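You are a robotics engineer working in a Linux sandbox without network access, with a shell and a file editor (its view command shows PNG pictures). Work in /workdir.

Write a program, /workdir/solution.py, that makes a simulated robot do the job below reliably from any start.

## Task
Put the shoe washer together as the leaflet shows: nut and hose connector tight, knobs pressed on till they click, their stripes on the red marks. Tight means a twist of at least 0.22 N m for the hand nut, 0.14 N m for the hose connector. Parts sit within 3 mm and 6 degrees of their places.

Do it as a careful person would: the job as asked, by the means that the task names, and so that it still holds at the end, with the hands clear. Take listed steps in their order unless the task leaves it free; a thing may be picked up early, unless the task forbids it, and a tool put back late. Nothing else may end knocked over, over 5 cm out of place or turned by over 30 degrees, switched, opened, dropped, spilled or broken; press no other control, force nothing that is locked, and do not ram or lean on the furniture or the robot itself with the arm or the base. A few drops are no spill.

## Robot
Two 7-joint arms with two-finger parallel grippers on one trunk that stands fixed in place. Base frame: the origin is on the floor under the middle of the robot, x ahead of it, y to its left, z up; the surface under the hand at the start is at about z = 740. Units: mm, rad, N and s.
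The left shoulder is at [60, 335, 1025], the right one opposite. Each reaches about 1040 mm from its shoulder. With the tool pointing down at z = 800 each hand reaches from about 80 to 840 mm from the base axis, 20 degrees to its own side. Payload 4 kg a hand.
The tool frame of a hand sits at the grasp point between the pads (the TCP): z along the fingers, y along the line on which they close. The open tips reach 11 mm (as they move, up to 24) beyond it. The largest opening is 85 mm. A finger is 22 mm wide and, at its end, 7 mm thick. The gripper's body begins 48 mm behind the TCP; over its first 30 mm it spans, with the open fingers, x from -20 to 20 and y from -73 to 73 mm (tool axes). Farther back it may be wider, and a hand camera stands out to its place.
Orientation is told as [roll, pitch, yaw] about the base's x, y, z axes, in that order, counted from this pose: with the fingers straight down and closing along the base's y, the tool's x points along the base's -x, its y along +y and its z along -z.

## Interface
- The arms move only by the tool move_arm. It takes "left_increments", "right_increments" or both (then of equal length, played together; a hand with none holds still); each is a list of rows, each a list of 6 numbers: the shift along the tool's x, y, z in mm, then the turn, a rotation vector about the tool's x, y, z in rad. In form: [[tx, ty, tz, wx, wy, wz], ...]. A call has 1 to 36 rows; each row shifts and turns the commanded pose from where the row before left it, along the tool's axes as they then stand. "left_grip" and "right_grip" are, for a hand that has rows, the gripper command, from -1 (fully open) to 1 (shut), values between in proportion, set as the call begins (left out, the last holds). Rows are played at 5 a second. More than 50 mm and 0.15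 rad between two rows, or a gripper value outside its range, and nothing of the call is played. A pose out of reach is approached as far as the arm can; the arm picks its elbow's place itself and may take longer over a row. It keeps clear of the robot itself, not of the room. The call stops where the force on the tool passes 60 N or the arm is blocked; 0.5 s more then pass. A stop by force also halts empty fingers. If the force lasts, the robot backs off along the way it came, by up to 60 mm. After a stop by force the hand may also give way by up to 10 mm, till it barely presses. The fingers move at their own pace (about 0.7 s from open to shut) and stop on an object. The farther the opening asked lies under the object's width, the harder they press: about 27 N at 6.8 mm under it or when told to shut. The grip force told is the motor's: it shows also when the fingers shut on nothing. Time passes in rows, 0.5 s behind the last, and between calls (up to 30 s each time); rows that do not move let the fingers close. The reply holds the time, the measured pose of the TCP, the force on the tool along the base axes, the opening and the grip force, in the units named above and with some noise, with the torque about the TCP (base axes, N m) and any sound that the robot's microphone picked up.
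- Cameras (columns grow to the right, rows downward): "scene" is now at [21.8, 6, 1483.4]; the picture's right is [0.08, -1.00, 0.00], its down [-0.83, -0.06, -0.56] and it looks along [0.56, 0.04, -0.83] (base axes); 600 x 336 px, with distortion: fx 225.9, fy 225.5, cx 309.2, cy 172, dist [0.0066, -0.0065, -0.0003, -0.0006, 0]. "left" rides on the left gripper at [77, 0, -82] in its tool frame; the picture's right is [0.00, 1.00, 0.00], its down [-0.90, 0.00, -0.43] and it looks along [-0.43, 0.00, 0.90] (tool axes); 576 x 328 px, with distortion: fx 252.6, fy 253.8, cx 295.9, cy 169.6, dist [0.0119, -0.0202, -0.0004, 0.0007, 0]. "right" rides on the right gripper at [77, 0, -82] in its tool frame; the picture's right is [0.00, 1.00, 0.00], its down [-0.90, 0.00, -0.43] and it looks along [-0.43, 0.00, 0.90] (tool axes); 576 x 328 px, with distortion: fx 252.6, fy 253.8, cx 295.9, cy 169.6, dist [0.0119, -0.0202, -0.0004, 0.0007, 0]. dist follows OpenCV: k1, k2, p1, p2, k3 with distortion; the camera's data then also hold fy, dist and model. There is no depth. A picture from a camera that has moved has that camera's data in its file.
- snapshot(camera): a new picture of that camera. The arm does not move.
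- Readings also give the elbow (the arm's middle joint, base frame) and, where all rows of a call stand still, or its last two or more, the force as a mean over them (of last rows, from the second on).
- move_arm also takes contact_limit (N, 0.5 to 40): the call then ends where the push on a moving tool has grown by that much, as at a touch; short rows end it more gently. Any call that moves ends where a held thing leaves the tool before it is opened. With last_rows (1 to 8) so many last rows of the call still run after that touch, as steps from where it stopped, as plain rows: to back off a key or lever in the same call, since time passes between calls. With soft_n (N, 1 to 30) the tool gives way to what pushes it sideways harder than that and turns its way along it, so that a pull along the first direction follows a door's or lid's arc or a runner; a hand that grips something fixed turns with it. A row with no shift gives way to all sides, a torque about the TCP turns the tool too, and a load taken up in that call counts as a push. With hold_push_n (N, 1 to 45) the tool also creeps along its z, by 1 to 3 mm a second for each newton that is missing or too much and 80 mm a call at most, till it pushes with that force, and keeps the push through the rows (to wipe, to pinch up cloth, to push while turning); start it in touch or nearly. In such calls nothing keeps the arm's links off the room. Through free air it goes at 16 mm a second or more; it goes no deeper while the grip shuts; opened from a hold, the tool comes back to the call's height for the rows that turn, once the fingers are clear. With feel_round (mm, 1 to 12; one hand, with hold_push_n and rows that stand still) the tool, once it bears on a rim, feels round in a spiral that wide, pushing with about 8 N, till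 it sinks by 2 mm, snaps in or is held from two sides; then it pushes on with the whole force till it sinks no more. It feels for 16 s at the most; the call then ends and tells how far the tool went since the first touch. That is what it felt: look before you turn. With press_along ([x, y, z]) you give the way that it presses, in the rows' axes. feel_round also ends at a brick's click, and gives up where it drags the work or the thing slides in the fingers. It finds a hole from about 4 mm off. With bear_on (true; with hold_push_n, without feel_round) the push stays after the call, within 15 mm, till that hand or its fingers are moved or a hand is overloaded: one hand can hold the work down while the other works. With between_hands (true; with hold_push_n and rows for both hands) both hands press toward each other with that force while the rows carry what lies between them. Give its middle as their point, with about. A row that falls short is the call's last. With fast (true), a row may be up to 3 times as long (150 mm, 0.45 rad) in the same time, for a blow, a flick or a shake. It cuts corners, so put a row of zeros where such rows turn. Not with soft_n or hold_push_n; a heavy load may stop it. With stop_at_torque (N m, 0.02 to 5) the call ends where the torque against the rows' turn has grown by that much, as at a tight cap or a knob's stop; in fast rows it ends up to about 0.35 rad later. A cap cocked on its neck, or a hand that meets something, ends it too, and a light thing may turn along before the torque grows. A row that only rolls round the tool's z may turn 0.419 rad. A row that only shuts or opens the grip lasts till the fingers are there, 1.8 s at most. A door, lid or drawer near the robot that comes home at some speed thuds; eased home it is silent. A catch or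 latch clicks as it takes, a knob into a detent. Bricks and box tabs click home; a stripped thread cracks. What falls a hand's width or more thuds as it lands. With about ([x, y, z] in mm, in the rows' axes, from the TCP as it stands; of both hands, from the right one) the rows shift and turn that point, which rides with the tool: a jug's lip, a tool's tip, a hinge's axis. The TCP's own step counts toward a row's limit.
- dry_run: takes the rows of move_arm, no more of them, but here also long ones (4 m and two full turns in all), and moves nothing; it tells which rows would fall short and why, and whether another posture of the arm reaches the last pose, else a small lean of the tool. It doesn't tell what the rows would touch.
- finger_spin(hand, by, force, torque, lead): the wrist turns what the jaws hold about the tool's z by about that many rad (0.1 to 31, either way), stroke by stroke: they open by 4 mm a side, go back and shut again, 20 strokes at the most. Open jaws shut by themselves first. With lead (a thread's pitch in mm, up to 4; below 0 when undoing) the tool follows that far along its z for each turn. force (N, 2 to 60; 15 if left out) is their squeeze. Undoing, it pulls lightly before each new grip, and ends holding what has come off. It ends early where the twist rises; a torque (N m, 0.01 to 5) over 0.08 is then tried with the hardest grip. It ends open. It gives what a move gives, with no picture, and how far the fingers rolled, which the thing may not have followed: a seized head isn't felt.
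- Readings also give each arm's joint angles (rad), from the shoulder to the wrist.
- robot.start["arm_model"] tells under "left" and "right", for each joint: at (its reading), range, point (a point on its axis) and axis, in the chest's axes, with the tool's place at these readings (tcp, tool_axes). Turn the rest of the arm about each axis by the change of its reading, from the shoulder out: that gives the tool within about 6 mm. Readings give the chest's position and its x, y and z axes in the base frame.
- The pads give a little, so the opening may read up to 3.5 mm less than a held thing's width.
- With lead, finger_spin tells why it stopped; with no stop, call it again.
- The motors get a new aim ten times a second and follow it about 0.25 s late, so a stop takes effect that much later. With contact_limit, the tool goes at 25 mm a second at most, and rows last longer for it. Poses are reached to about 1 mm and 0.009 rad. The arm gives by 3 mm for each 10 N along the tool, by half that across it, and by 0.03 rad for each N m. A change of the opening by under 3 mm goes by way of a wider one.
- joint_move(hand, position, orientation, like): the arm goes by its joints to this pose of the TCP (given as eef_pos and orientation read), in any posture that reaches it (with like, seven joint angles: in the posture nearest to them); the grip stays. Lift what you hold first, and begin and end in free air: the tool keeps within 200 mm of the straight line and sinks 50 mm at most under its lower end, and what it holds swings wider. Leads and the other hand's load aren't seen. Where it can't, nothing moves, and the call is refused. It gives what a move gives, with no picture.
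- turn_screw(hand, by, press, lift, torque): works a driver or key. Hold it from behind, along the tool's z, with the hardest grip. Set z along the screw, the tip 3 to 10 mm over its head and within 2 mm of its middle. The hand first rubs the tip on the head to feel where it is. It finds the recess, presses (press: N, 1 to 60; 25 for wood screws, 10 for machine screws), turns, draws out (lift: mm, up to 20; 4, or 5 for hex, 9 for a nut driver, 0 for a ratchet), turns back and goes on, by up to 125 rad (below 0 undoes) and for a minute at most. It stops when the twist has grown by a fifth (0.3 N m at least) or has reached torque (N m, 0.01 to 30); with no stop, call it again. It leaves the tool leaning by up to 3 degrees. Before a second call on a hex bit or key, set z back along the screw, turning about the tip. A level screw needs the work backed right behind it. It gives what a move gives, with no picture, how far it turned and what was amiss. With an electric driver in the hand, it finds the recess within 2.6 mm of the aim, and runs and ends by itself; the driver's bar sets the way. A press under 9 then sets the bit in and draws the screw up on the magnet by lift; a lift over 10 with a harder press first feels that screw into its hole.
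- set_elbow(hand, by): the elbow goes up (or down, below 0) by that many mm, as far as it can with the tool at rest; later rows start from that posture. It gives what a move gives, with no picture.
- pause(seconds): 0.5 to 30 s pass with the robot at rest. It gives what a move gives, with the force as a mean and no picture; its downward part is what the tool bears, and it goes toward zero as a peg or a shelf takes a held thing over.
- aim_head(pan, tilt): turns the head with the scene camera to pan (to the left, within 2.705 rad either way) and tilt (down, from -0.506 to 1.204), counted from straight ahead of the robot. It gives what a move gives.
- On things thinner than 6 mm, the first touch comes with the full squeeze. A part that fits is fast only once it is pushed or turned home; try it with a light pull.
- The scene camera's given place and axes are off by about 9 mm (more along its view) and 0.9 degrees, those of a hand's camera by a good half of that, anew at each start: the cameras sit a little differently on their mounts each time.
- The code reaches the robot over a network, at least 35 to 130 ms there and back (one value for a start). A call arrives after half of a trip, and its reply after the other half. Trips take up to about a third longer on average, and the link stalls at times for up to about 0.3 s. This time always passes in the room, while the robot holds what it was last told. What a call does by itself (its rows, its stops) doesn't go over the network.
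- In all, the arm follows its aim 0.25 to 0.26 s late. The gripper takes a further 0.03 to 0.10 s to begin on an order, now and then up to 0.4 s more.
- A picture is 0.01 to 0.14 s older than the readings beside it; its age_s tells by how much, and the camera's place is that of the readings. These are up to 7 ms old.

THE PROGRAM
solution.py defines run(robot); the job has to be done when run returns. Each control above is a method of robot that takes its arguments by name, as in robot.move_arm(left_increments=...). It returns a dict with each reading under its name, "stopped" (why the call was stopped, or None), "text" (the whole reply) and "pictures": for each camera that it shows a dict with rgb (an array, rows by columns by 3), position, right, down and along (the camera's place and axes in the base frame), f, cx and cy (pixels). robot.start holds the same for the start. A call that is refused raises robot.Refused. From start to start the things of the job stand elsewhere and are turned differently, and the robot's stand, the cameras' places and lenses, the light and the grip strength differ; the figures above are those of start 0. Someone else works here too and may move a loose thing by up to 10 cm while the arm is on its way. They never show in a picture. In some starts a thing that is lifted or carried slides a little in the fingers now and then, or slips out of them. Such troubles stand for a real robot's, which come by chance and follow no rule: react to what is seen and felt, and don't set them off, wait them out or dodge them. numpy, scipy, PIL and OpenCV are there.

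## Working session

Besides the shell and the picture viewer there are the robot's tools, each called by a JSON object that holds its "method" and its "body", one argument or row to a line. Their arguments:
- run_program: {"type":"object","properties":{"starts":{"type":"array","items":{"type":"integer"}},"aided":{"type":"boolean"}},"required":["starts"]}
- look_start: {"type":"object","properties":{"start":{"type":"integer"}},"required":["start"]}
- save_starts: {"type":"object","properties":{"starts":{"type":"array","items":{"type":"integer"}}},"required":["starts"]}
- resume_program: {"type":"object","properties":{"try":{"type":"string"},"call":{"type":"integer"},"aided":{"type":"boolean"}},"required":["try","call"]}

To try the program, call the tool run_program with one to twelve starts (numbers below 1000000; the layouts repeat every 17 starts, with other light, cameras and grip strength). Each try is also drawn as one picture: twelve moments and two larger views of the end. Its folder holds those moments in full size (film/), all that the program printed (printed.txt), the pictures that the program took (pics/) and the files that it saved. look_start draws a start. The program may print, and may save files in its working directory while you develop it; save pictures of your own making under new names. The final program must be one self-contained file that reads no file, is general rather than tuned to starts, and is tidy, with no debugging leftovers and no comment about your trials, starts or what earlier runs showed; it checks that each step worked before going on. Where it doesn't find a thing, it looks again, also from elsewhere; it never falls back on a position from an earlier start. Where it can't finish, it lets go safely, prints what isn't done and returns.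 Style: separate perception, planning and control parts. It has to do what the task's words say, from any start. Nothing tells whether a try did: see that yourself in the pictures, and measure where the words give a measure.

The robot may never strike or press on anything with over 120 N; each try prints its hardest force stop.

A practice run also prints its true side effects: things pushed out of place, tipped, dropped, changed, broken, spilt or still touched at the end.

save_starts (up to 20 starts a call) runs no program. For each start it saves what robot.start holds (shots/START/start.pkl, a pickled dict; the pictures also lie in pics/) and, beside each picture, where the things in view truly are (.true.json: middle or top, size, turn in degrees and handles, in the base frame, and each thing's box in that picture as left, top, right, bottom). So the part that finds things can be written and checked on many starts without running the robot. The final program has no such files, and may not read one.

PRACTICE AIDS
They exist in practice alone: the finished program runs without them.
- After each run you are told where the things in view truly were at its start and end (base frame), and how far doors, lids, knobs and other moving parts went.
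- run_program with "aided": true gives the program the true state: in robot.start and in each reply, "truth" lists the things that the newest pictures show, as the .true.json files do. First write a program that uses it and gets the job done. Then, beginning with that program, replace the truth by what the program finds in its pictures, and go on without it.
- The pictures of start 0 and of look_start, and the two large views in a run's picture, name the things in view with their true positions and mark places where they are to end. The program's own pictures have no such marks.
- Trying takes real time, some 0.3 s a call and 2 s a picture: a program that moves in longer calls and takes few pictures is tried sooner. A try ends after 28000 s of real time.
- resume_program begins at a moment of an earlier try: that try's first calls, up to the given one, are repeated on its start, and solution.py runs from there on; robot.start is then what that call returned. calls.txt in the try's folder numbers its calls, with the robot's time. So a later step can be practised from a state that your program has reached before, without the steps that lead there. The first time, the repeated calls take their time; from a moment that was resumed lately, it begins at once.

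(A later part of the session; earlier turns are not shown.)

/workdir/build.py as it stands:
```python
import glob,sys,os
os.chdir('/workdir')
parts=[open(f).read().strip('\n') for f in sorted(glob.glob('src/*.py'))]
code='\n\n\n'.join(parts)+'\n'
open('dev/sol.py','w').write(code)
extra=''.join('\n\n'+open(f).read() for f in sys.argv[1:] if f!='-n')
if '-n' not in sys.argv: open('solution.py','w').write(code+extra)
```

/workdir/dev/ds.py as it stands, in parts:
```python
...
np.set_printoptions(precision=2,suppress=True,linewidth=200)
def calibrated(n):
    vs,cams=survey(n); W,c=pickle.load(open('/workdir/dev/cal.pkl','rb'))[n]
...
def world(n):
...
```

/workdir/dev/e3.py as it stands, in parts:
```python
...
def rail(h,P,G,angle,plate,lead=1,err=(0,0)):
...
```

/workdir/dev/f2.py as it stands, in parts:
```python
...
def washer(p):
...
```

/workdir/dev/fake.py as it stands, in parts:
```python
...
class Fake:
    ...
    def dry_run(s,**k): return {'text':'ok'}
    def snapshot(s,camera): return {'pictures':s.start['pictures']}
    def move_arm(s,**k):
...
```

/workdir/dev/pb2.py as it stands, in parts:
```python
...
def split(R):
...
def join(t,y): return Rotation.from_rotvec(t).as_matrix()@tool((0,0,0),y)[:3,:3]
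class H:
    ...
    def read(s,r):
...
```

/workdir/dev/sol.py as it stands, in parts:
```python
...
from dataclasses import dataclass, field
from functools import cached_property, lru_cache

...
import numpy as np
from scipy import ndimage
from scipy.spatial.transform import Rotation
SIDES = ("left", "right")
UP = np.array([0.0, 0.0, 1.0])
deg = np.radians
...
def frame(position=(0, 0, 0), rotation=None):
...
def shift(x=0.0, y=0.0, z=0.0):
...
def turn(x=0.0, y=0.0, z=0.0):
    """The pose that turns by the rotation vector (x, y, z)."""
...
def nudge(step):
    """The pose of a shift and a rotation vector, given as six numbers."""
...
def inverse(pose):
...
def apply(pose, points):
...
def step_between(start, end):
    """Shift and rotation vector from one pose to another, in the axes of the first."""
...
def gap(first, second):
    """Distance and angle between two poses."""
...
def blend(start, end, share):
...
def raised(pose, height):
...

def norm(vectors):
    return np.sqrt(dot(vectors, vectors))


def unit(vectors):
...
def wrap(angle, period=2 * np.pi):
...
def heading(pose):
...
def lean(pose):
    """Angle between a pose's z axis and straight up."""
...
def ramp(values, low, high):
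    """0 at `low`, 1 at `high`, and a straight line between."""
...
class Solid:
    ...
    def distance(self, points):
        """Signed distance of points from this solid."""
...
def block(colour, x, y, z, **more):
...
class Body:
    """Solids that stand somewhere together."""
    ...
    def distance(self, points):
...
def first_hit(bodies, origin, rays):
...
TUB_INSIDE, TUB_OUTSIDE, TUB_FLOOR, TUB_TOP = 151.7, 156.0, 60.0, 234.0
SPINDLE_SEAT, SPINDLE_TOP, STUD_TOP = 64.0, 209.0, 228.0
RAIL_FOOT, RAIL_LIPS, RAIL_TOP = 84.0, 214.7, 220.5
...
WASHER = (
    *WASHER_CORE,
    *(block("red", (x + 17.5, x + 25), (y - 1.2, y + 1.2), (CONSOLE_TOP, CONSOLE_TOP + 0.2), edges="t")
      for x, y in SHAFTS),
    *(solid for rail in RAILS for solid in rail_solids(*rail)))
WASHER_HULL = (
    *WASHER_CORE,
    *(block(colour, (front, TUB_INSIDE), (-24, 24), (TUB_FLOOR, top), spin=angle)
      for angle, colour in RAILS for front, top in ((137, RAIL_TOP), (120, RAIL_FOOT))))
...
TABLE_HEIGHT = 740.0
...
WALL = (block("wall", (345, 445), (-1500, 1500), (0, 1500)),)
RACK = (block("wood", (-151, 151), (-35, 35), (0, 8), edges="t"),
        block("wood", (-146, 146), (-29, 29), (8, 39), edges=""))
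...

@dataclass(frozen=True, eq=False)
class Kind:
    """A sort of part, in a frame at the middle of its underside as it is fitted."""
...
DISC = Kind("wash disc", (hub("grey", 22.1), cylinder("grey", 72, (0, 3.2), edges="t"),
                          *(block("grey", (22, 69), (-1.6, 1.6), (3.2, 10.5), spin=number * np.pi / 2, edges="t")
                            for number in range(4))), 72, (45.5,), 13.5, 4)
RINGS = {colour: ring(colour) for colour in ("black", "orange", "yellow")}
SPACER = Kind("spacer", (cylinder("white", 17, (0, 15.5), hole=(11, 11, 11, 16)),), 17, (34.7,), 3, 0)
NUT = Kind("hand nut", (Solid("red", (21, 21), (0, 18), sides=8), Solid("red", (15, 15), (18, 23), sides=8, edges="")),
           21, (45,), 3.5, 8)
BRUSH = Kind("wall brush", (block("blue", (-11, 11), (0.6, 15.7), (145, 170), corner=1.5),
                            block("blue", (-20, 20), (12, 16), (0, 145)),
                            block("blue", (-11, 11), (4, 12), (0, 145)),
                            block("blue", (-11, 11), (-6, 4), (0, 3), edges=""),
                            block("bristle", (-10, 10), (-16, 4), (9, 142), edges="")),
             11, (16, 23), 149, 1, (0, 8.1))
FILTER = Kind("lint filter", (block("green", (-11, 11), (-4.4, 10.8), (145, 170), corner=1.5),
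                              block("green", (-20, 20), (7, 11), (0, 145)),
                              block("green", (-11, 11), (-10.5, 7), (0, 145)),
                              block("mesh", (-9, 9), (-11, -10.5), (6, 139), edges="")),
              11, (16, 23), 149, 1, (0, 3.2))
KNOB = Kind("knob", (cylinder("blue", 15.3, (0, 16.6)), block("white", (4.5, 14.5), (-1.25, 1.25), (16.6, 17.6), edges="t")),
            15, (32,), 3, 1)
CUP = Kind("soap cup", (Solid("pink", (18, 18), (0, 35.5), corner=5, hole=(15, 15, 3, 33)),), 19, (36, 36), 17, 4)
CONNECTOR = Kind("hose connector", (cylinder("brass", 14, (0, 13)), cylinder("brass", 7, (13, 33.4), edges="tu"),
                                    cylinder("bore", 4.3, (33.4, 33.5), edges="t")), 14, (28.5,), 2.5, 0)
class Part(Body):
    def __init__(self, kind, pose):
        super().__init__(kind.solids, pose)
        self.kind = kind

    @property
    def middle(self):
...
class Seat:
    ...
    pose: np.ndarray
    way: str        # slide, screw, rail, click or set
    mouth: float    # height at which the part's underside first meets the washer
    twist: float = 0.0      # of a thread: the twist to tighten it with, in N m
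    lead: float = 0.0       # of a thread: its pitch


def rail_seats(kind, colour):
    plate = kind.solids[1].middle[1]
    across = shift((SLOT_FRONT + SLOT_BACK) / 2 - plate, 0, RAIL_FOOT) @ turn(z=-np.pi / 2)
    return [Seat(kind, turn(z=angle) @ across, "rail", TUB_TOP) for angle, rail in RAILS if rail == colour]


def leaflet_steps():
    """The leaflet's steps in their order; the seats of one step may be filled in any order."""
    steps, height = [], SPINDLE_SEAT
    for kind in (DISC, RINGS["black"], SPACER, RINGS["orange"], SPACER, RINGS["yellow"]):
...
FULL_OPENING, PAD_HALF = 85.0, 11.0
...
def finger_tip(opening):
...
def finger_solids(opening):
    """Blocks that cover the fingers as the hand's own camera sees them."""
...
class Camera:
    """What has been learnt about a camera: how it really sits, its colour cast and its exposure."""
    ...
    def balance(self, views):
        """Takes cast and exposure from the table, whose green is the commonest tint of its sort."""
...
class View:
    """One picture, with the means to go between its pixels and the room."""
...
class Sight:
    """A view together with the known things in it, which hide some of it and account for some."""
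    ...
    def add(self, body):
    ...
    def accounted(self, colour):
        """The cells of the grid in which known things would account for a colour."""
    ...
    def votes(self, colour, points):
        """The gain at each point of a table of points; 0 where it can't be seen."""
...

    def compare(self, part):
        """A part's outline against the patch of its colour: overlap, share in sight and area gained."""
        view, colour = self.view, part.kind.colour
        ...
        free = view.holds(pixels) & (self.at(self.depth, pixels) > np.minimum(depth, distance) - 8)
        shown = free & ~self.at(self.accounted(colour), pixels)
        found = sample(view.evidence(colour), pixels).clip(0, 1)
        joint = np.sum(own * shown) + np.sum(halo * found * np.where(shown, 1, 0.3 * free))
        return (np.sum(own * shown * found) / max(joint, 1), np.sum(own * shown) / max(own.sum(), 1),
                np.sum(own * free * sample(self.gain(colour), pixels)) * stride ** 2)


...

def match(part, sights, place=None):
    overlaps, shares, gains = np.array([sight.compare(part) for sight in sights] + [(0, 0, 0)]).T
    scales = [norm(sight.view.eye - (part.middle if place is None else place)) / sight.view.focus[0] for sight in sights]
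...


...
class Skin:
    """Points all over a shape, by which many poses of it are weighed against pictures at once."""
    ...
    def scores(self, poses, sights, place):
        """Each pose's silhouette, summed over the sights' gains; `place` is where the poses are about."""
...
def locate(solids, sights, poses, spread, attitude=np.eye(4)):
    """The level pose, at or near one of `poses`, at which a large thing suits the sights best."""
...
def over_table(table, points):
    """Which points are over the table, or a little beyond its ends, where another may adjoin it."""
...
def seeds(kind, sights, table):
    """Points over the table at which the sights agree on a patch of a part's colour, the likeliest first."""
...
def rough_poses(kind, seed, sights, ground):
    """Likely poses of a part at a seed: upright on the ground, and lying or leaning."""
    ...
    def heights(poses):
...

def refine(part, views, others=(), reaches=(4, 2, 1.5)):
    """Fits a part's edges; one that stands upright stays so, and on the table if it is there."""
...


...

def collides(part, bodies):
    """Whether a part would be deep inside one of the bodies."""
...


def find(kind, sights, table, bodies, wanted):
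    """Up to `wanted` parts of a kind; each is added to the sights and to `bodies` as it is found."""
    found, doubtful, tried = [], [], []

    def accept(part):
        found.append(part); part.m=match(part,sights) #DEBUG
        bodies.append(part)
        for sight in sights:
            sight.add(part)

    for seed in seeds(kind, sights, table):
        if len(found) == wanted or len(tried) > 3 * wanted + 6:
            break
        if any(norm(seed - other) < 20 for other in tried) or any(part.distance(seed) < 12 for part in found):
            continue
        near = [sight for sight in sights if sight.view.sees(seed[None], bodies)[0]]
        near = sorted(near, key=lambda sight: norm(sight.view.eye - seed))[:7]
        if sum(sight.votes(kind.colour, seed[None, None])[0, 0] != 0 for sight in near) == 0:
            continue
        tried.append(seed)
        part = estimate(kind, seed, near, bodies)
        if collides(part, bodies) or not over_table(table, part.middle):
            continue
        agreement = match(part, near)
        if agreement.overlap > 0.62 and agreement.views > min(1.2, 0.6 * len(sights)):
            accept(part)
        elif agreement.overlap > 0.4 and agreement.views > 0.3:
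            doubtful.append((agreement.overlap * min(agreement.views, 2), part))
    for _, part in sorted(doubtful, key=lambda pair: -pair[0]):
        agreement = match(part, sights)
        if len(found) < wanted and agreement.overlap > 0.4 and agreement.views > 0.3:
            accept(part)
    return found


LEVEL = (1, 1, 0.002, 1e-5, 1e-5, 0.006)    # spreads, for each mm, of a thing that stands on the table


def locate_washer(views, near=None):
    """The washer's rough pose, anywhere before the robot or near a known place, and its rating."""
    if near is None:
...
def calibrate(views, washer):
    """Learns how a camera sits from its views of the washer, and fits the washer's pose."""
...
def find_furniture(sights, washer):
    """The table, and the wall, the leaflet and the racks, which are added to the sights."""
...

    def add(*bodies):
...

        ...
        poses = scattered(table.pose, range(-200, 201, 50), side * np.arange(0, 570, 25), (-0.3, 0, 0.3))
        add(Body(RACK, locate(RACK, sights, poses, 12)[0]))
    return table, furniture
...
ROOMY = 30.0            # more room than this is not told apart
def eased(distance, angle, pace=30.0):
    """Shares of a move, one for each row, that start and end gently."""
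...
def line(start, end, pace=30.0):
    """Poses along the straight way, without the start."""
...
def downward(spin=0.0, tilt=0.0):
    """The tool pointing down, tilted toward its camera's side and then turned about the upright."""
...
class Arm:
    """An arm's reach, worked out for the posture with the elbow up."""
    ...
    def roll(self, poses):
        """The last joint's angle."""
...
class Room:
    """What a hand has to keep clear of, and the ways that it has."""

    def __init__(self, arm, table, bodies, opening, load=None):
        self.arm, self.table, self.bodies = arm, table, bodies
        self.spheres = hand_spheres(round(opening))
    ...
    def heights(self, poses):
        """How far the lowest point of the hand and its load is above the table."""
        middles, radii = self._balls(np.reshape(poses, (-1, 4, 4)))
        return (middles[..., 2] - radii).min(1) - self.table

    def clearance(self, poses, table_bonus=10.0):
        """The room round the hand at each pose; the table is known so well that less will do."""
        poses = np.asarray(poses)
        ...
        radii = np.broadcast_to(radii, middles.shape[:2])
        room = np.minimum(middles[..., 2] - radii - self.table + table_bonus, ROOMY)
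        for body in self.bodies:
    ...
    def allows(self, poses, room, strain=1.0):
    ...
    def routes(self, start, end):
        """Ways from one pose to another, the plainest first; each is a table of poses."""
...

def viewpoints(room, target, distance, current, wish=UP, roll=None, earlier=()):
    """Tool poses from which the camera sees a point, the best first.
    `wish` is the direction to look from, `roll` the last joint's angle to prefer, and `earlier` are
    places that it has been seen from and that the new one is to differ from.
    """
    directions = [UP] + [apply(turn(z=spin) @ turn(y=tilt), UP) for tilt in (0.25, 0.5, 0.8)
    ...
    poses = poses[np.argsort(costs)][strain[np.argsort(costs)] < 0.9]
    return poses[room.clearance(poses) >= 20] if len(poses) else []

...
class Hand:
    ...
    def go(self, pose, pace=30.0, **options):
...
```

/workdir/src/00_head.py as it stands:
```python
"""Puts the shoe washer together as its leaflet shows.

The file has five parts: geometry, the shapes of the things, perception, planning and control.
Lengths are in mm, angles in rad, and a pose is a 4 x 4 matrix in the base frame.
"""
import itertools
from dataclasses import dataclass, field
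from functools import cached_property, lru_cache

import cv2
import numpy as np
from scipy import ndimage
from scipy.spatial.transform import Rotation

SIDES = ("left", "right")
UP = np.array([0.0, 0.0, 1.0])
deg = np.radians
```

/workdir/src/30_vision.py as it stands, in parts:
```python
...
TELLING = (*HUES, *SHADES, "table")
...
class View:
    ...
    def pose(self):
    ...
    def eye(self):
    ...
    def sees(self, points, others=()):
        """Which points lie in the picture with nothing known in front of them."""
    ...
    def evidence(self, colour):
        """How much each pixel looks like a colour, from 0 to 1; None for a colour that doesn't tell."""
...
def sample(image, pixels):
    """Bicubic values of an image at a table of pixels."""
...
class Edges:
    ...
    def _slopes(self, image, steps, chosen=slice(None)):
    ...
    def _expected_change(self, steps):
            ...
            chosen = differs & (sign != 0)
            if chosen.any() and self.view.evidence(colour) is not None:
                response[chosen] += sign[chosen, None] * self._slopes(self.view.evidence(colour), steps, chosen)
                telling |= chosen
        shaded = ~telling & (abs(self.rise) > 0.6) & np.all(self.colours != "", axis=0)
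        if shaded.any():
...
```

```bash
cd /workdir; python3 - <<'EOF'
p='build.py'
open(p,'w').write('''import glob,sys,os
os.chdir('/workdir')
parts=[open(f).read().strip('\\n') for f in sorted(glob.glob('src/*.py'))]
code='\\n\\n\\n'.join(parts)+'\\n'
debug=open('dev/debug.py').read()
open('dev/sol.py','w').write(code+'\\n\\n'+debug)
extra=''.join('\\n\\n'+open(f).read() for f in sys.argv[1:] if f[0]!='-')
if '-f' in sys.argv: open('solution.py','w').write(''.join(l for l in code.splitlines(True) if not l.rstrip().endswith('#DEBUG')))
elif '-n' not in sys.argv: open('solution.py','w').write(code+'\\n\\n'+debug+extra)
''')
p='src/20_shapes.py'; s=open(p).read()
s=s.replace('11, (16, 23), 149, 1,','11, (16, 23), 152.5, 1,')
s=s.replace('''    lead: float = 0.0       # of a thread: its pitch
''','''    lead: float = 0.0       # of a thread: its pitch

    @property
    def entry(self):
        """How far above its seat the part is when it first meets the washer."""
        return self.mouth - self.pose[2, 3]

    @property
    def headings(self):
        """In how many headings the part may go in."""
        return SPINS if self.way in ("screw", "rest") else self.kind.symmetry or SPINS
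''')
s=s.replace('''    way: str        # slide, screw, rail, click or set''','''    way: str        # slide, screw, rail, click, set, or rest for a place on the table''')
s=s.replace('''@dataclass(frozen=True, eq=False)
class Seat:''','''SPINS = 24      # headings that are tried for a round part


@dataclass(frozen=True, eq=False)
class Seat:''')
open(p,'w').write(s)

p='src/30_vision.py'; s=open(p).read()
s=s.replace('''            if chosen.any() and self.view.evidence(colour) is not None:
                response[chosen] += sign[chosen, None] * self._slopes(self.view.evidence(colour), steps, chosen)''','''            if chosen.any() and self.view.evidence(colour) is not None:
                image = self.view.evidence(colour)
                image = (image + self.view.evidence("deep blue")) / 2 if colour == "blue" else image
                response[chosen] += sign[chosen, None] * self._slopes(image, steps, chosen)''')
open(p,'w').write(s)

p='src/40_finding.py'; s=open(p).read()
s=s.replace('''    def compare(self, part):
        """A part's outline against the patch of its colour: overlap, share in sight and area gained."""''','''    def compare(self, part, new):
        """A part's outline against the patch of its colour: overlap, share in sight and area gained.

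        For a `new` part, what known things account for doesn't count.
        """''')
s=s.replace('''        shown = free & ~self.at(self.accounted(colour), pixels)
''','''        shown = free & ~(self.at(self.accounted(colour), pixels) & (halo | new))
''')
s=s.replace('''        return (np.sum(own * shown * found) / max(joint, 1), np.sum(own * shown) / max(own.sum(), 1),
                np.sum(own * free * sample(self.gain(colour), pixels)) * stride ** 2)
''','''        gain = np.sum(own * free * sample(self.gain(colour), pixels))
        for number, solid in enumerate(part.solids):
            if solid.colour != colour and solid.colour in TELLING:
                gain += np.sum(sample(self.gain(solid.colour), pixels)[free & (index == number)])
        return np.sum(own * shown * found) / max(joint, 1), np.sum(own * shown) / max(own.sum(), 1), gain * stride ** 2
''')
s=s.replace('''def match(part, sights, place=None):
    overlaps, shares, gains = np.array([sight.compare(part) for sight in sights] + [(0, 0, 0)]).T''','''def match(part, sights, place=None, new=True):
    overlaps, shares, gains = np.array([sight.compare(part, new) for sight in sights] + [(0, 0, 0)]).T''')
a=s.index('def refine('); b=s.index('def collides(')
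s=s[:a]+'''def aligned(part, views, others):
    """An upright part turned so that its hole, ribs, corners or stripe lie on the views' crispest edges."""
    def crispness(pose):
        groups = [group for group in (Edges(view, Part(part.kind, pose), others, 1.5) for view in views) if group.count]
        for group in groups:
            group.measure(1.0)
        return sum(group.weight.sum() - 0.3 * group.count for group in groups)

    angles = np.arange(0, 2 * np.pi / part.kind.symmetry - 0.01, 0.087 if part.kind is DISC else 0.175)
    return Part(part.kind, max((part.pose @ turn(z=angle) for angle in angles), key=crispness))


def refine(part, views, others=(), reaches=(5, 3, 2, 1.5)):
    """Fits a part's edges; one that stands upright stays so, and on the table if it is there."""
    if lean(part.pose) > 0.01:
        return fit_edges(views, part, (5, 5, 5, 0.12, 0.12, 0.12), reaches, others, frame(part.middle))
    on_table = abs(part.pose[2, 3] - TABLE_HEIGHT) < 5
    start = raised(part.pose, TABLE_HEIGHT - part.pose[2, 3]) if on_table else part.pose
    return fit_edges(views, Part(part.kind, start), (4, 4, 0.01 if on_table else 4, 1e-5, 1e-5, 0.2), reaches, others)


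def measure(part, views, others):
    """Like `refine`, but it also finds the heading of a part whose outline doesn't tell it."""
    fit = refine(part, views, others)
    if part.kind.symmetry and not part.kind.is_long and lean(part.pose) < 0.01:
        fit = refine(aligned(Part(part.kind, fit.pose), views, others), views, others, (2, 1.5, 1.5))
    return fit


def estimate(kind, seed, sights, bodies):
    """The fit that best accounts for the sights at a seed; upright unless it is clearly not."""
    ground = seed[2] + 5 - first_hit(bodies, seed + 5 * UP, -UP[None])[0]

    def rating(fit):
        gain = match(Part(kind, fit.pose), sights, seed).gain
        return gain + abs(gain) * (0.5 * fit.share + (0.15 if kind.is_long else 0.3) * (lean(fit.pose) < 0.01))

    poses = rough_poses(kind, seed, sights, ground if ground > TABLE_HEIGHT + 45 else TABLE_HEIGHT)
    return max((measure(Part(kind, pose), [sight.view for sight in sights[:4]], bodies) for pose in poses), key=rating)


'''+s[b:]
a=s.index('def find(kind'); b=s.index('LEVEL = ')
s=s[:a]+'''def find(kind, sights, table, bodies, wanted):
    """Up to `wanted` parts of a kind; each is added to the sights and to `bodies` as it is found."""
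    found, doubtful, tried = [], [], []

    def accept(part):
        found.append(part)
        bodies.append(part)
        for sight in sights:
            sight.add(part)

    for seed in seeds(kind, sights, table):
        if len(found) == wanted or len(tried) > 3 * wanted + 6:
            break
        if any(norm(seed - other) < 20 for other in tried) or any(part.distance(seed) < 12 for part in found):
            continue
        near = [sight for sight in sights if sight.view.sees(seed[None], bodies)[0]]
        near = sorted(near, key=lambda sight: norm(sight.view.eye - seed))[:7]
        if not any(sight.votes(kind.colour, seed[None, None])[0, 0] for sight in near):
            continue
        tried.append(seed)
        fit = estimate(kind, seed, near, bodies)
        part = Part(kind, fit.pose)
        if collides(part, bodies) or not over_table(table, part.middle):
            continue
        agreement = match(part, near)
        part.m, part.share = agreement, fit.share  #DEBUG
        if agreement.overlap > 0.6 and fit.share > 0.6 and agreement.views > min(1.2, 0.6 * len(sights)):
            accept(part)
        elif agreement.overlap * fit.share > 0.25 and agreement.views > 0.3:
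            doubtful.append((agreement.overlap * fit.share * min(agreement.views, 1.5), part))
    for _, part in sorted(doubtful, key=lambda pair: -pair[0]):
        agreement = match(part, sights)
        if len(found) < wanted and agreement.overlap > 0.4 and agreement.views > 0.3:
            accept(part)
    return found


def fit_held(view, part, tool, bodies):
    """Fits a part between the fingers, where it can slide along the pads and tip between them."""
    def fitted(pose):
        return fit_edges([view], Part(part.kind, pose), (3, 0.3, 3, 0.01, 0.06, 0.05), (6, 3, 2, 1.5), pivot=tool)

    fit = fitted(part.pose)
    if fit.share > 0.75:
        return fit
    steps = itertools.product(np.arange(-9, 10, 3), np.arange(-3, 13, 3), np.arange(-0.45, 0.46, 0.05))
    poses = np.array([tool @ shift(x, 0, z) @ turn(y=tip) @ inverse(tool) @ part.pose for x, z, tip in steps])
    ratings = Skin(part.solids).scores(poses, [Sight(view, bodies)], part.middle)
    other = max((fitted(pose) for pose in poses[np.argsort(-ratings)[:12:2]]), key=lambda tried: tried.share)
    return other if other.share > fit.share + 0.08 else fit


'''+s[b:]
s=s.replace('''        add(Body(RACK, locate(RACK, sights, poses, 12)[0]))''','''        rack = Body(RACK, locate(RACK, sights, poses, 12)[0])
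        add(Body(RACK, fit_edges([sight.view for sight in sights], rack, np.multiply(LEVEL, 10), (10, 6, 3),
                                 [Body(WASHER_HULL, washer)], spacing=5).pose))''')
open(p,'w').write(s)

p='src/50_paths.py'; s=open(p).read()
s=s.replace('''    def clearance(self, poses, table_bonus=10.0):
        """The room round the hand at each pose; the table is known so well that less will do."""''','''    def clearance(self, poses):
        """The room round the hand at each pose; the table is known so well that a third will do."""''')
s=s.replace('''        room = np.minimum(middles[..., 2] - radii - self.table + table_bonus, ROOMY)''','''        room = np.minimum(3 * (middles[..., 2] - radii - TABLE_HEIGHT), ROOMY)''')
s=s.replace('''    def __init__(self, arm, table, bodies, opening, load=None):
        self.arm, self.table, self.bodies = arm, table, bodies''','''    def __init__(self, arm, bodies, opening, load=None):
        self.arm, self.bodies = arm, bodies''')
s=s.replace('.min(1) - self.table','.min(1) - TABLE_HEIGHT')
s=s.replace('''def viewpoints(room, target, distance, current, wish=UP, roll=None, earlier=()):''','''def viewpoints(room, target, distance, current, wish=UP, roll=None, earlier=(), floor=0.0):''')
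s=s.replace('''    places that it has been seen from and that the new one is to differ from.
''','''    places that it has been seen from and that the new one is to differ from.  The hand stays
    `floor` above the table.
''')
s=s.replace('''    return poses[room.clearance(poses) >= 20] if len(poses) else []''','''    return poses[(room.clearance(poses) >= 20) & (room.heights(poses) >= floor)] if len(poses) else []''')
open(p,'w').write(s)
EOF
cat > src/45_scene.py <<'EOF'
# ======================================================================================
# Perception: what is known of the scene
# ======================================================================================

# The plainest parts are sought first, since each one found accounts for some of the pictures.
SEARCH_ORDER = (BRUSH, FILTER, *RINGS.values(), DISC, NUT, CUP, CONNECTOR, KNOB, SPACER)


class Scene:
    """The washer, the furniture, the loose parts and those that are in their seats."""

    def __init__(self, washer):
        self.washer, self.steps = washer, leaflet_steps()
        self.table, self.furniture, self.loose = None, [], []
        self.filled = {}    # for each filled seat, its part's pose in the washer's frame

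    def fitted(self, without=None):
        return [Part(seat.kind, self.washer @ pose) for seat, pose in self.filled.items() if seat is not without]

    def fixed(self):
        return [Body(WASHER_HULL, self.washer), *self.furniture, *self.fitted()]

    def bodies(self, without=None):
        return [*self.fixed(), *(part for part in self.loose if part is not without)]

    def vacant(self, seats=None):
        return [seat for seat in seats or itertools.chain(*self.steps) if seat not in self.filled]

    def parts(self, kind):
        return [part for part in self.loose if part.kind is kind]

    def missing(self):
        """How many parts of each kind are neither in a seat nor known to lie about."""
        counts = {kind: sum(seat.kind is kind for seat in self.vacant()) - len(self.parts(kind)) for kind in SEARCH_ORDER}
        return {kind: count for kind, count in counts.items() if count > 0}

    def orient(self, views, tub_views):
        """Settles the side that the console is on and fits washer, cameras and furniture."""
        sights = [Sight(view) for view in views]
        poses = np.array([self.washer, self.washer @ turn(z=np.pi)])
        self.washer = poses[Skin(WASHER_HULL).scores(poses, sights, self.washer[:3, 3]).argmax()]
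        cameras = list({id(view.camera): view.camera for view in tub_views}.values())
        near = [view for view in views if norm((view.eye - self.washer[:3, 3])[:2]) < 330]
        fit = fit_edges([*tub_views, *near], Body(WASHER, self.washer), np.multiply(LEVEL, 3), (3, 2, 1.5), cameras=cameras)
        note("orient", fit.pose, share=fit.share, mounts=[step_between(np.eye(4), c.mount) * (1, 1, 1, 57, 57, 57) for c in cameras])  #DEBUG
        self.washer = fit.pose
        self.table, self.furniture = find_furniture([Sight(view, self.fixed()[:1]) for view in views], self.washer)

    def forget_gone(self, views):
        """Forgets the loose parts that fresh views show not to be where they were, and gives them."""
        sights = [Sight(view, self.bodies()) for view in views]
        agreements = [match(part, sights, new=False) for part in self.loose]
        gone = [part for part, agreement in zip(self.loose, agreements) if agreement.views > 0.7 and agreement.overlap < 0.3]
        for part, agreement in zip(self.loose, agreements):  #DEBUG
            if agreement.views > 0.7 and agreement.overlap < 0.45: note("weak " + part.kind.name, part.pose, overlap=agreement.overlap, views=agreement.views)  #DEBUG
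        self.loose = [part for part in self.loose if part not in gone]
        return gone

    def seek_missing(self, views):
        bodies = self.bodies()
        sights = [Sight(view, bodies) for view in views]
        for kind, count in self.missing().items():
            self.loose += find(kind, sights, self.table, bodies, count)
            for part in self.parts(kind)[-count:]: note("found " + kind.name, part.pose, m=getattr(part, "m", None) and (part.m.overlap, part.m.views, part.share))  #DEBUG

    def reassess(self, part, views):
        """Works out a loose part's pose anew from close views; forgets the part if it isn't there."""
        bodies = self.bodies(part)
        sights = [Sight(view, bodies) for view in views]
        fit = estimate(part.kind, part.middle, sights, bodies)
        agreement = match(Part(part.kind, fit.pose), sights, new=False)
        note("reassess " + part.kind.name, fit.pose, share=fit.share, overlap=agreement.overlap, moved=gap(part.pose, fit.pose))  #DEBUG
        part.pose = fit.pose
        if agreement.overlap < 0.45 or fit.share < 0.35 or collides(part, bodies):
            self.loose.remove(part)

    def confirm(self, part, views):
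        """Corrects a loose part's pose, if the newest of the views shows it about where it was."""
        bodies = self.bodies(part)
        fit = measure(part, views, bodies)
        seen = Part(part.kind, fit.pose)
        agreement = match(seen, [Sight(views[-1], bodies)], new=False)
        share = refine(seen, views[-1:], bodies, (1.5,)).share
        note("confirm " + part.kind.name, fit.pose, share=share, overlap=agreement.overlap, views=agreement.views, moved=step_between(part.pose, fit.pose) * (1, 1, 1, 57, 57, 57))  #DEBUG
        if agreement.overlap < 0.5 or share < 0.55 or norm(seen.middle - part.middle) > 10:
            return False
        part.pose = fit.pose
        return True

    def track_washer(self, view, others=()):
        """Follows the washer, which isn't fixed to the table; False if the view doesn't show it as expected."""
        for spread, reaches in ((2, (3, 2, 1.5)), (10, (16, 10, 6, 3, 2, 1.5))):
            fit = fit_edges([view], Body(WASHER, self.washer), np.multiply(LEVEL, spread), reaches, [*self.fitted(), *others])
            note("washer", None, share=fit.share, moved=step_between(self.washer, fit.pose)[[0, 1, 5]] * (1, 1, 57), doubt=fit.doubt[[0, 1, 5]] * (1, 1, 57))  #DEBUG
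            if fit.share > 0.65:
                step = abs(step_between(self.washer, fit.pose))
                if np.any((step > np.multiply(LEVEL, 0.9) + 3 * fit.doubt)[[0, 1, 5]]):
                    self.washer = fit.pose
                return True
        return False

    def seat_error(self, seat, views):
        """The step from a filled seat to its part as the views show it; None if the part isn't there."""
        part = Part(seat.kind, self.washer @ self.filled[seat])
        bodies = [Body(WASHER, self.washer), *self.fitted(seat)]
        start = aligned(part, views, bodies) if seat.kind is KNOB else part
        fit = fit_edges(views, start, (1, 1, 2, 1e-5, 1e-5, 0.1), (4, 2, 1.5), bodies)
        agreement = match(Part(seat.kind, fit.pose), [Sight(view, bodies) for view in views], new=False)
        note("seated " + seat.kind.name, None, share=fit.share, overlap=agreement.overlap, views=agreement.views, error=step_between(part.pose, fit.pose)[[0, 1, 2, 5]] * (1, 1, 1, 57))  #DEBUG
        return step_between(part.pose, fit.pose) if agreement.overlap * fit.share > 0.15 else None
EOF
cat > src/60_grasps.py <<'EOF'
# ======================================================================================
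# Planning: grasps and placings
# ======================================================================================

TILTS = deg([0, 14, -14, 27, -27, 37, -37, 46, -46, 55, -55])
HOVER = 90.0            # the hand takes its last look from this far above a grasp
ABOVE_MOUTH = 14.0      # a part is brought this far above where it goes in
RELEASE = 9.0           # the fingers open by this much to let go
MOST_DROP = 65.0        # the farthest that a part may slide down the spindle by itself


@lru_cache
def holds_on(kind):
    """The tool's poses in a part's frame, by spin and tilt, and the width that it grips at each."""
    count = SPINS if len(kind.widths) == 1 else 4
    bite = 8.0 if kind.is_long else 6.0
    holds, widths = np.zeros((count, len(TILTS), 4, 4)), np.zeros((count, len(TILTS)))
    for spin, (column, tilt) in itertools.product(range(count), enumerate(TILTS)):
        widths[spin] = width = kind.widths[spin % len(kind.widths)]
        pads = shift(*kind.grip_at, kind.tip_floor + bite * np.cos(tilt) + PAD_HALF * abs(np.sin(tilt)))
        holds[spin, column] = pads @ downward(2 * np.pi * spin / count, tilt) @ shift(z=bite - finger_tip(width))
    return holds, widths


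def lifted(tools, lifts):
    """Tool poses raised by each of the lifts, as steeply as what is between the fingers lets them."""
    closing = tools[..., :3, 1]
    poses = np.repeat(tools[..., None, :, :], len(lifts), axis=-3)
    poses[..., :3, 3] += unit(UP - closing * closing[..., 2:])[..., None, :] * np.array(lifts, float)[:, None]
    return poses


def slant(tools):
    """Angle between the fingers and straight down."""
    return np.arccos(np.clip(-tools[..., 2, 2], -1, 1))


def pick_costs(arm, bodies, tools, width):
    """The cost of gripping at each tool pose (inf where it can't be done), and the opening to come with."""
    costs, openings = np.full(len(tools), np.inf), np.zeros(len(tools))
    ways = lifted(tools, (0, 12, 25, 42, 64, HOVER))
    strain = arm.strain(ways).max(1)
    able = np.flatnonzero((strain < 0.9) & (slant(tools) < deg(63)))
    able = able[Room(arm, [], width).heights(tools[able]) > 1] if len(able) else able
    for spare, penalty in ((22, 0.0), (11, 0.35)) if len(able) else ():
        room = Room(arm, bodies, width + spare).clearance(ways[able]).min(1)
        cost = np.where(room > 1.5, penalty + ramp(room, 20, 0) + 1.5 * ramp(room, 5, 1.5), np.inf)
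        better = cost < costs[able]
        costs[able[better]], openings[able[better]] = cost[better], width + spare
    return costs + strain + 1.2 * slant(tools) + 2 * abs(tools[:, 2, 1]), openings


def place_costs(arm, bodies, seat, tools, width):
    """The cost of bringing a part home with each tool pose, and how far above it the hand must let go."""
    costs, drops = np.full(len(tools), np.inf), np.zeros(len(tools))
    top = max(seat.entry + ABOVE_MOUTH, 50)
    lifts = np.linspace(top, 0, int(top / (9 if seat.way == "slide" else 25)) + 2)
    ways = lifted(tools, lifts)
    if seat.way == "screw":     # the hand needs room for its strokes
        pivots = tools[:, None] @ np.eye(4)
        ways = np.concatenate([ways] + [spun(pivots, pivots[..., :3, 3], angle) for angle in (-0.45, 0.45)], axis=1)
    strain = arm.strain(ways).max(1)
    able = np.flatnonzero((strain < 0.9) & (slant(tools) < deg(63)))
    if len(able):
        room = np.minimum.accumulate(Room(arm, bodies, width + RELEASE).clearance(ways[able]), axis=1)
        if seat.way == "slide":
            last = np.maximum(np.sum(room > 4, axis=1) - 1, 0)
            room, drops[able] = room[np.arange(len(able)), last], lifts[last]
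        else:
            room = room[:, -1]
        fits = (room > 1) & (drops[able] <= min(MOST_DROP, max(SPINDLE_TOP - 20 - seat.pose[2, 3], 0)))
        costs[able] = np.where(fits, 0.5 * ramp(room, 12, 1) + drops[able] / 70, np.inf)
    return costs + strain + 1.2 * slant(tools), drops


def spun(poses, point, angle):
    """Poses turned about the upright through a point."""
    poses = poses.copy()
    poses[..., :3, 3] -= point
    poses = turn(z=angle) @ poses
    poses[..., :3, 3] += point
    return poses


@dataclass
class Plan:
    """How an arm is to pick a part up so that it can put it in a seat."""
    cost: float
    arm: Arm
    part: Part
    seat: Seat
    tool: np.ndarray
    width: float
    opening: float

    @property
    def hover(self):
        return lifted(self.tool, [HOVER])[0]


@dataclass
class Placing:
    """How the part in a hand is to go into a seat."""
    cost: float
    seat: Seat
    goal: np.ndarray    # the part's pose in the washer's frame
    drop: float


def by_width(costs_of, tools, widths):
    """Applies a cost function to a table of tool poses, a width at a time."""
    results = np.zeros((2, *widths.shape))
    for width in np.unique(widths):
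        results[:, widths == width] = costs_of(tools[widths == width], width)
    return results


class Planner:
    """Chooses among arms, grasps and seats for the scene as it is known now."""

    def __init__(self, scene, arms):
        self.scene, self.arms = scene, arms

    def obstacles(self, arm, without=None):
        parked = [Body(PARKED_HAND, frame(other.rest[:3, 3])) for other in self.arms if other is not arm]
        return [*self.scene.bodies(without), *parked]

    def _pick_table(self, arm, part):
        holds, widths = holds_on(part.kind)
        bodies = self.obstacles(arm, part)
        costs, openings = by_width(lambda tools, width: pick_costs(arm, bodies, tools, width), part.pose @ holds, widths)
        return costs, openings

    def _place_table(self, arm, seat, without):
        """The cost of each hold on a seat's part, in the best of the headings that the seat allows."""
        holds, widths = holds_on(seat.kind)
        bodies = self.obstacles(arm, without)
        costs = by_width(lambda tools, width: place_costs(arm, bodies, seat, tools, width),
                         self.scene.washer @ seat.pose @ holds, widths)[0]
        stride = max(1, len(holds) // seat.headings)
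        return np.min([np.roll(costs, steps, axis=0) for steps in range(0, len(holds), stride)], axis=0)

    def plans(self, parts, seats, arms=None, near=None):
        """All workable plans, the cheapest first; `near` is a tool pose to stay close to."""
        found = []
        for arm in arms or self.arms:
            places = {}
            for part in parts:
                holds, widths = holds_on(part.kind)
                picks, openings = self._pick_table(arm, part)
                tools = part.pose @ holds
                picks += 0.4 * ramp(-arm.sign * part.middle[1], 0, 300)
                if near is not None:
                    picks += 0.6 * norm(norm(tools[..., :3, :3] - near[:3, :3]))
                for seat in seats if np.isfinite(picks).any() else ():
                    if seat not in places:
                        places[seat] = self._place_table(arm, seat, part if len(parts) == 1 else None)
                    costs = picks + places[seat]
                    found += [Plan(costs[at], arm, part, seat, tools[at], widths[at], openings[at])
                              for at in zip(*np.nonzero(np.isfinite(costs)))]
        return sorted(found, key=lambda plan: plan.cost)

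    def next_plans(self, seats):
        """Plans for the next part of a step, shared out so that awkward parts get the easy seats."""
        parts = self.scene.parts(seats[0].kind)
        plans = self.plans(parts, seats)
        costs = np.full((len(parts), len(seats)), 30.0)
        for plan in plans[::-1]:
            costs[parts.index(plan.part), seats.index(plan.seat)] = plan.cost
        pairs = {(parts[row], seats[column]) for row, column in zip(*linear_sum_assignment(costs))}
        return sorted(plans, key=lambda plan: (plan.part, plan.seat) not in pairs)

    def placings(self, arm, load, width, seats, near):
        """The ways to put a held part in one of the seats, the cheapest first."""
        found = []
        for seat in seats:
            goals = np.array([turned(seat.pose, 2 * np.pi * number / seat.headings) for number in range(seat.headings)])
            tools = self.scene.washer @ goals @ inverse(load.pose)
            costs, drops = place_costs(arm, self.obstacles(arm), seat, tools, width)
            costs += 0.1 * abs(arm.roll(tools) - arm.roll(near))
            found += [Placing(cost, seat, goal, drop) for cost, goal, drop in zip(costs, goals, drops) if np.isfinite(cost)]
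        return sorted(found, key=lambda placing: placing.cost)

    def resting_places(self, arm, kind, without=None):
        """Free places on the table, as seats, where an arm may stand a part up; the handiest first."""
        table = self.scene.table
        spots = apply(table.pose, list(itertools.product(range(-280, 200, 35), range(-520, 521, 35), [0])))
        column = spots[:, None] + np.array([15, 60, 120, 180])[:, None] * UP
        room = np.min([body.distance(column) for body in self.scene.bodies(without)], axis=(0, 2)) - kind.patch
        handy = arm.shoulder[:2] + (400, -60 * arm.sign)
        costs = norm(spots[:, :2] - handy) / 250 + 2 * ramp(room, 110, 30) + np.where(room < 30, np.inf, 0)
        chosen = []
        for spot in spots[np.argsort(costs)[:np.isfinite(costs).sum()]]:
            if len(chosen) < 6 and all(norm(spot - other) > 80 for other in chosen):
                chosen.append(spot)
        poses = [inverse(self.scene.washer) @ frame(spot) for spot in chosen]
        return [Seat(kind, pose, "rest", pose[2, 3] + 40) for pose in poses]


def turned(pose, angle):
    return spun(pose, pose[:3, 3], angle)


PARKED_HAND = (block("finger", (-130, 130), (-130, 130), (-30, 500)),)
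EOF
sed -i 's/^from scipy import ndimage/from scipy import ndimage\nfrom scipy.optimize import linear_sum_assignment/' src/00_head.py
cat > dev/debug.py <<'EOF'
import pickle as _pickle, time as _time
CLOCK=[0.0,0,0]; VIEWLOG=[]
def _f(v):
    if isinstance(v,(float,np.floating)): return f'{v:.2f}'
    if isinstance(v,np.ndarray) or isinstance(v,(list,tuple)): return '['+' '.join(_f(x) for x in v)+']'
    return str(v)
def note(tag,pose=None,**kw):
    p='' if pose is None else f'@{np.round(pose[:3,3],1).tolist()} yaw {np.degrees(heading(pose)):.1f} lean {np.degrees(lean(pose)):.0f}'
    print(f't{CLOCK[0]:.0f} c{CLOCK[1]} p{CLOCK[2]}',tag,p,' '.join(f'{k}={_f(v)}' for k,v in kw.items()),flush=True)
def keep(job,hand,tag):
    s=job.scene; CLOCK[2]+=1
    VIEWLOG.append(dict(tag=tag,side=hand.side,pose=hand.pose,opening=hand.opening,camera=(hand.camera.mount,hand.camera.cast,hand.camera.level),washer=s.washer,
        table=s.table and s.table.pose,furniture=[b.pose for b in s.furniture],loose=[(p.kind.name,p.pose) for p in s.loose],fitted=[(p.kind.name,p.pose) for p in s.fitted()],
        load=hand.load and (hand.load.kind.name,hand.load.pose),call=CLOCK[1]))
    _pickle.dump(VIEWLOG,open('log.pkl','wb'))
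EOF
```

```text
(no output)
```

```bash
cd /workdir; python3 - <<'EOF'
p='src/45_scene.py'; s=open(p).read()
s=s.replace('''    def bodies(self, without=None):
        return [*self.fixed(), *(part for part in self.loose if part is not without)]''','''    def bodies(self, *without):
        return [*self.fixed(), *(part for part in self.loose if part not in without)]''')
s=s.replace('''        self.table, self.furniture, self.loose = None, [], []
''','''        self.table, self.loose = None, []
        self.furniture = [Body(WALL, frame(washer[:3, 3] + (70, 0, 0)))]    # till it has been seen
''')
s=s.replace('''    def orient(self''','''    def stands_free(self, part):
        """Whether a part stands on the bare table, so that one view tells its whole pose."""
        foot = part.pose[:3, 3]
        return (lean(part.pose) < 0.01 and abs(foot[2] - TABLE_HEIGHT) < 0.5
                and all(body.distance(foot) > 5 for body in self.fixed()))

    def orient(self''')
s=s.replace('''        part.pose = fit.pose
        if agreement.overlap < 0.45''','''        part.pose, part.views = fit.pose, views
        if agreement.overlap < 0.45''')
s=s.replace('''    def confirm(self, part, views):
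        """Corrects a loose part's pose, if the newest of the views shows it about where it was."""
        bodies = self.bodies(part)
        fit = measure(part, views, bodies)
        seen = Part(part.kind, fit.pose)
        agreement = match(seen, [Sight(views[-1], bodies)], new=False)
        share = refine(seen, views[-1:], bodies, (1.5,)).share''','''    def confirm(self, part, view):
        """Corrects a loose part's pose, if a fresh view shows it about where it was."""
        bodies = self.bodies(part)
        fit = measure(part, [*part.views, view], bodies)
        seen = Part(part.kind, fit.pose)
        agreement = match(seen, [Sight(view, bodies)], new=False)
        share = fit_edges([view], seen, np.multiply(LEVEL, 0.3), (1.5,), bodies).share''')
open(p,'w').write(s)
p='src/20_shapes.py'; s=open(p).read()
s=s.replace('''        self.kind = kind

''','''        self.kind, self.views = kind, []    # the close views that its pose comes from

''')
open(p,'w').write(s)
p='src/40_finding.py'; s=open(p).read()
a=s.index('def refine('); b=s.index('def estimate(')
s=s[:a]+'''def refine(part, views, others=(), reaches=(5, 3, 2, 1.5)):
    """Fits a part's edges; one that stands upright stays so, and on the table if it is there."""
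    if lean(part.pose) > 0.01:
        return fit_edges(views, part, (5, 5, 5, 0.12, 0.12, 0.12), reaches, others, frame(part.middle))
    rise = 0.001 if abs(part.pose[2, 3] - TABLE_HEIGHT) < 0.01 else 4
    return fit_edges(views, part, (4, 4, rise, 1e-5, 1e-5, 0.2), reaches, others)


def measure(part, views, others):
    """Like `refine`, but it sets a part on the table that nearly is, and finds a heading that the outline doesn't tell."""
    fit = refine(part, views, others)
    if lean(fit.pose) > 0.01:
        return fit
    above = fit.pose[2, 3] - TABLE_HEIGHT
    part = Part(part.kind, raised(fit.pose, -above) if above < 4 else fit.pose)
    if part.kind.symmetry and not part.kind.is_long:
        part = aligned(part, views, others)
    return refine(part, views, others, (2, 1.5, 1.5))


'''+s[b:]
open(p,'w').write(s)
p='src/60_grasps.py'; s=open(p).read()
s=s.replace('''    def obstacles(self, arm, without=None):''','''    def obstacles(self, arm, *without):''').replace('self.scene.bodies(without), *parked','self.scene.bodies(*without), *parked')
s=s.replace('''    def _place_table(self, arm, seat, without):''','''    def _place_table(self, arm, seat, parts):''').replace('self.obstacles(arm, without)','self.obstacles(arm, *parts)')
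s=s.replace('self._place_table(arm, seat, part if len(parts) == 1 else None)','self._place_table(arm, seat, parts)')
s=s.replace('def resting_places(self, arm, kind, without=None):','def resting_places(self, arm, kind, *without):').replace('self.scene.bodies(without)], axis','self.scene.bodies(*without)], axis')
s=s.replace('''        costs, openings = by_width(lambda tools, width: pick_costs(arm, bodies, tools, width), part.pose @ holds, widths)
        return costs, openings''','''        return by_width(lambda tools, width: pick_costs(arm, bodies, tools, width), part.pose @ holds, widths)''')
s=s.replace('''        pivots = tools[:, None] @ np.eye(4)
        ways = np.concatenate([ways] + [spun(pivots, pivots[..., :3, 3], angle) for angle in (-0.45, 0.45)], axis=1)''','''        ways = np.concatenate([ways, turned(tools[:, None], -0.45), turned(tools[:, None], 0.45)], axis=1)''')
a=s.index('def spun('); b=s.index('@dataclass\nclass Plan:')
s=s[:a]+s[b:]
a=s.index('def turned(')
s=s[:a].rstrip()+'\n'
s=s.replace('''

@lru_cache
def holds_on''','''PARKED_HAND = (block("finger", (-130, 130), (-130, 130), (-30, 500)),)


@lru_cache
def holds_on''')
s=s.replace('''    def placings(self''','''    def relay_plans(self, seats):
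        """Plans to stand a part up elsewhere, when no grasp takes it from where it is to a seat."""
        for part, arm in itertools.product(self.scene.parts(seats[0].kind), self.arms):
            places = [place for place in self.resting_places(arm, part.kind, part)
                      if norm((self.scene.washer @ place.pose - part.pose)[:3, 3]) > 40]
            for place in places:
                plans = self.plans([part], [place], [arm])
                if plans and self.plans([Part(part.kind, self.scene.washer @ place.pose)], seats):
                    return plans
        return []

    def placings(self''')
open(p,'w').write(s)
p='src/10_geometry.py'; s=open(p).read()
s=s.replace('''def norm(vectors):''','''def turned(poses, angle):
    """Poses turned about the upright, each where it is."""
    result = turn(z=angle) @ poses
    result[..., :3, 3] = poses[..., :3, 3]
    return result


def norm(vectors):''')
open(p,'w').write(s)
EOF
cat > src/70_hand.py <<'EOF'
# ======================================================================================
# Control: a hand
# ======================================================================================

class Setback(Exception):
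    """Something didn't go as planned; the step is to be tried anew."""


class Hand:
    """Moves one hand and keeps its readings."""

    def __init__(self, robot, side):
        self.robot, self.side, self.arm = robot, side, Arm(side, robot.start)
        self.camera, self.heard = Camera(), ""
        self.load, self.width = None, FULL_OPENING      # the held part, in the tool's frame, and the opening asked for
        self._read(robot.start)
        self.aim = self.pose

    def _read(self, reply):
        def reading(name):
            return np.array(reply[f"{self.side}_{name}"], float)

        self.pose = frame(reading("eef_pos"), Rotation.from_euler("xyz", reading("orientation")).as_matrix()) @ downward()
        self.force = reading("mean force" if f"{self.side}_mean force" in reply else "ft_force")
        self.torque, self.opening = reading("wrist_torque"), float(reading("opening"))
        self.heard += str(reply.get("heard") or "")
        CLOCK[0] = float(reply["time"]); CLOCK[1] += 1  #DEBUG
        if reply.get("heard"): note("HEARD", None, what=reply["heard"])  #DEBUG

    def _rows(self, poses):
        return [step_between(before, after).tolist() for before, after in zip([self.aim, *poses], poses)]

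    def can_follow(self, poses):
        """Asks the robot whether the arm, as it stands, gets along a way."""
        stride = int(np.ceil(len(poses) / 36))
        try:
            reply = self.robot.dry_run(**{f"{self.side}_increments": self._rows(poses[::-1][::stride][::-1])})
        except self.robot.Refused as refusal:
            note("dry run refused", None, why=refusal)  #DEBUG
            return False
        CLOCK[1] += 1  #DEBUG
        if "fall short" in reply["text"]: note("dry run", poses[-1], text=reply["text"][:400].replace("\n", " "))  #DEBUG
        return "fall short" not in reply["text"]

    def follow(self, poses, still=0, opening=None, touching=False, **limits):
        """Goes through poses, a row each; True if a limit on force or torque ended it early."""
        poses = [*poses]
        poses += [poses[-1] if poses else self.aim] * still
        if opening is not None and opening != self.width:
            self.width = opening
            limits[f"{self.side}_grip"] = float(np.clip(1 - 2 * opening / FULL_OPENING, -1, 1))
        for first in range(0, len(poses), 36):
            chunk = poses[first:first + 36]
            reply = self.robot.move_arm(**{f"{self.side}_increments": self._rows(chunk)}, **limits)
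            self._read(reply)
            stop, short = reply["stopped"] or "", any("out of reach" in name for name in reply)
            if stop and "asked" not in stop or short: note("STOP", self.pose, text=reply["text"][:300].replace("\n", " "))  #DEBUG
            self.aim = self.pose if stop or short else chunk[-1]
            if self.load is not None and ("left the tool" in stop or self.opening < min(self.load.kind.widths) / 2):
                kind, self.load = self.load.kind, None
                raise Setback(f"the {kind.name} left the fingers")
            if "asked" in stop:
                return True
            if stop or short and gap(self.pose, chunk[-1])[0] > 4:
                raise Setback(stop or "a pose was out of reach")
        if not touching and norm(self.force) < 3:
            self.aim = blend(self.aim, self.pose, 0.5)
        return False

    def go(self, pose, pace=30.0, **options):
        return self.follow(line(self.aim, pose, pace), **options)

    def settle(self, pose, point=(0, 0, 0), within=0.5):
        """Goes to a pose, and corrects till a point in the tool's frame is where it should be."""
        for _ in range(4):
            self.go(pose, 20, still=1)
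            if norm((apply(self.pose, point) - apply(pose, point)) * (1, 1, 0.4)) < within:
                break

    def rise(self, height, **options):
        """Draws the fingers off whatever is between them."""
        return self.go(lifted(self.aim, [height])[0], 20, **options)

    def grip(self, opening):
        self.follow([], still=1, opening=opening, touching=True)

    def let_go(self):
        self.load = None
        self.grip(min(round(self.opening) + RELEASE, FULL_OPENING))

    def view(self, picture):
        return View(picture, self.camera, self.pose, [Body(finger_solids(round(self.opening)), self.pose)])

    def look(self):
        reply = self.robot.snapshot(camera=self.side)
        self._read(reply)
        return self.view(reply["pictures"][self.side])
EOF
cat > src/75_fitting.py <<'EOF'
# ======================================================================================
# Control: putting a held part in
# ======================================================================================

# Shifts and turns to try in turn when a part meets the rim of its place.
NUDGES = [nudge((x, y, 0, 0, 0, angle)) for x, y, angle in (
    (0, 0, 0), (0.9, 0, 0.05), (-0.9, 0, -0.05), (0, 0.9, -0.05), (0, -0.9, 0.05),
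    (1.4, 1.4, 0), (-1.4, -1.4, 0), (-1.4, 1.4, 0), (1.4, -1.4, 0))]


class Site:
    """A held part's way into its seat.  Heights are those of the part above the seat."""

    def __init__(self, hand, washer, placing):
        self.hand, self.seat, self.drop = hand, placing.seat, placing.drop
        self.home, self.hold, self.width = washer @ placing.goal, hand.load.pose, hand.opening
        self.offset = np.eye(4)

    def tool(self, height, offset=None):
        return raised(self.home @ (self.offset if offset is None else offset), height) @ inverse(self.hold)

    @property
    def height(self):
        return (self.hand.pose @ self.hold - self.home)[2, 3]

    def line_up(self, height, offset):
        self.offset = offset
        self.hand.go(raised(self.hand.aim, max(0, height - self.height)), 20) if self.height < height - 3 else None
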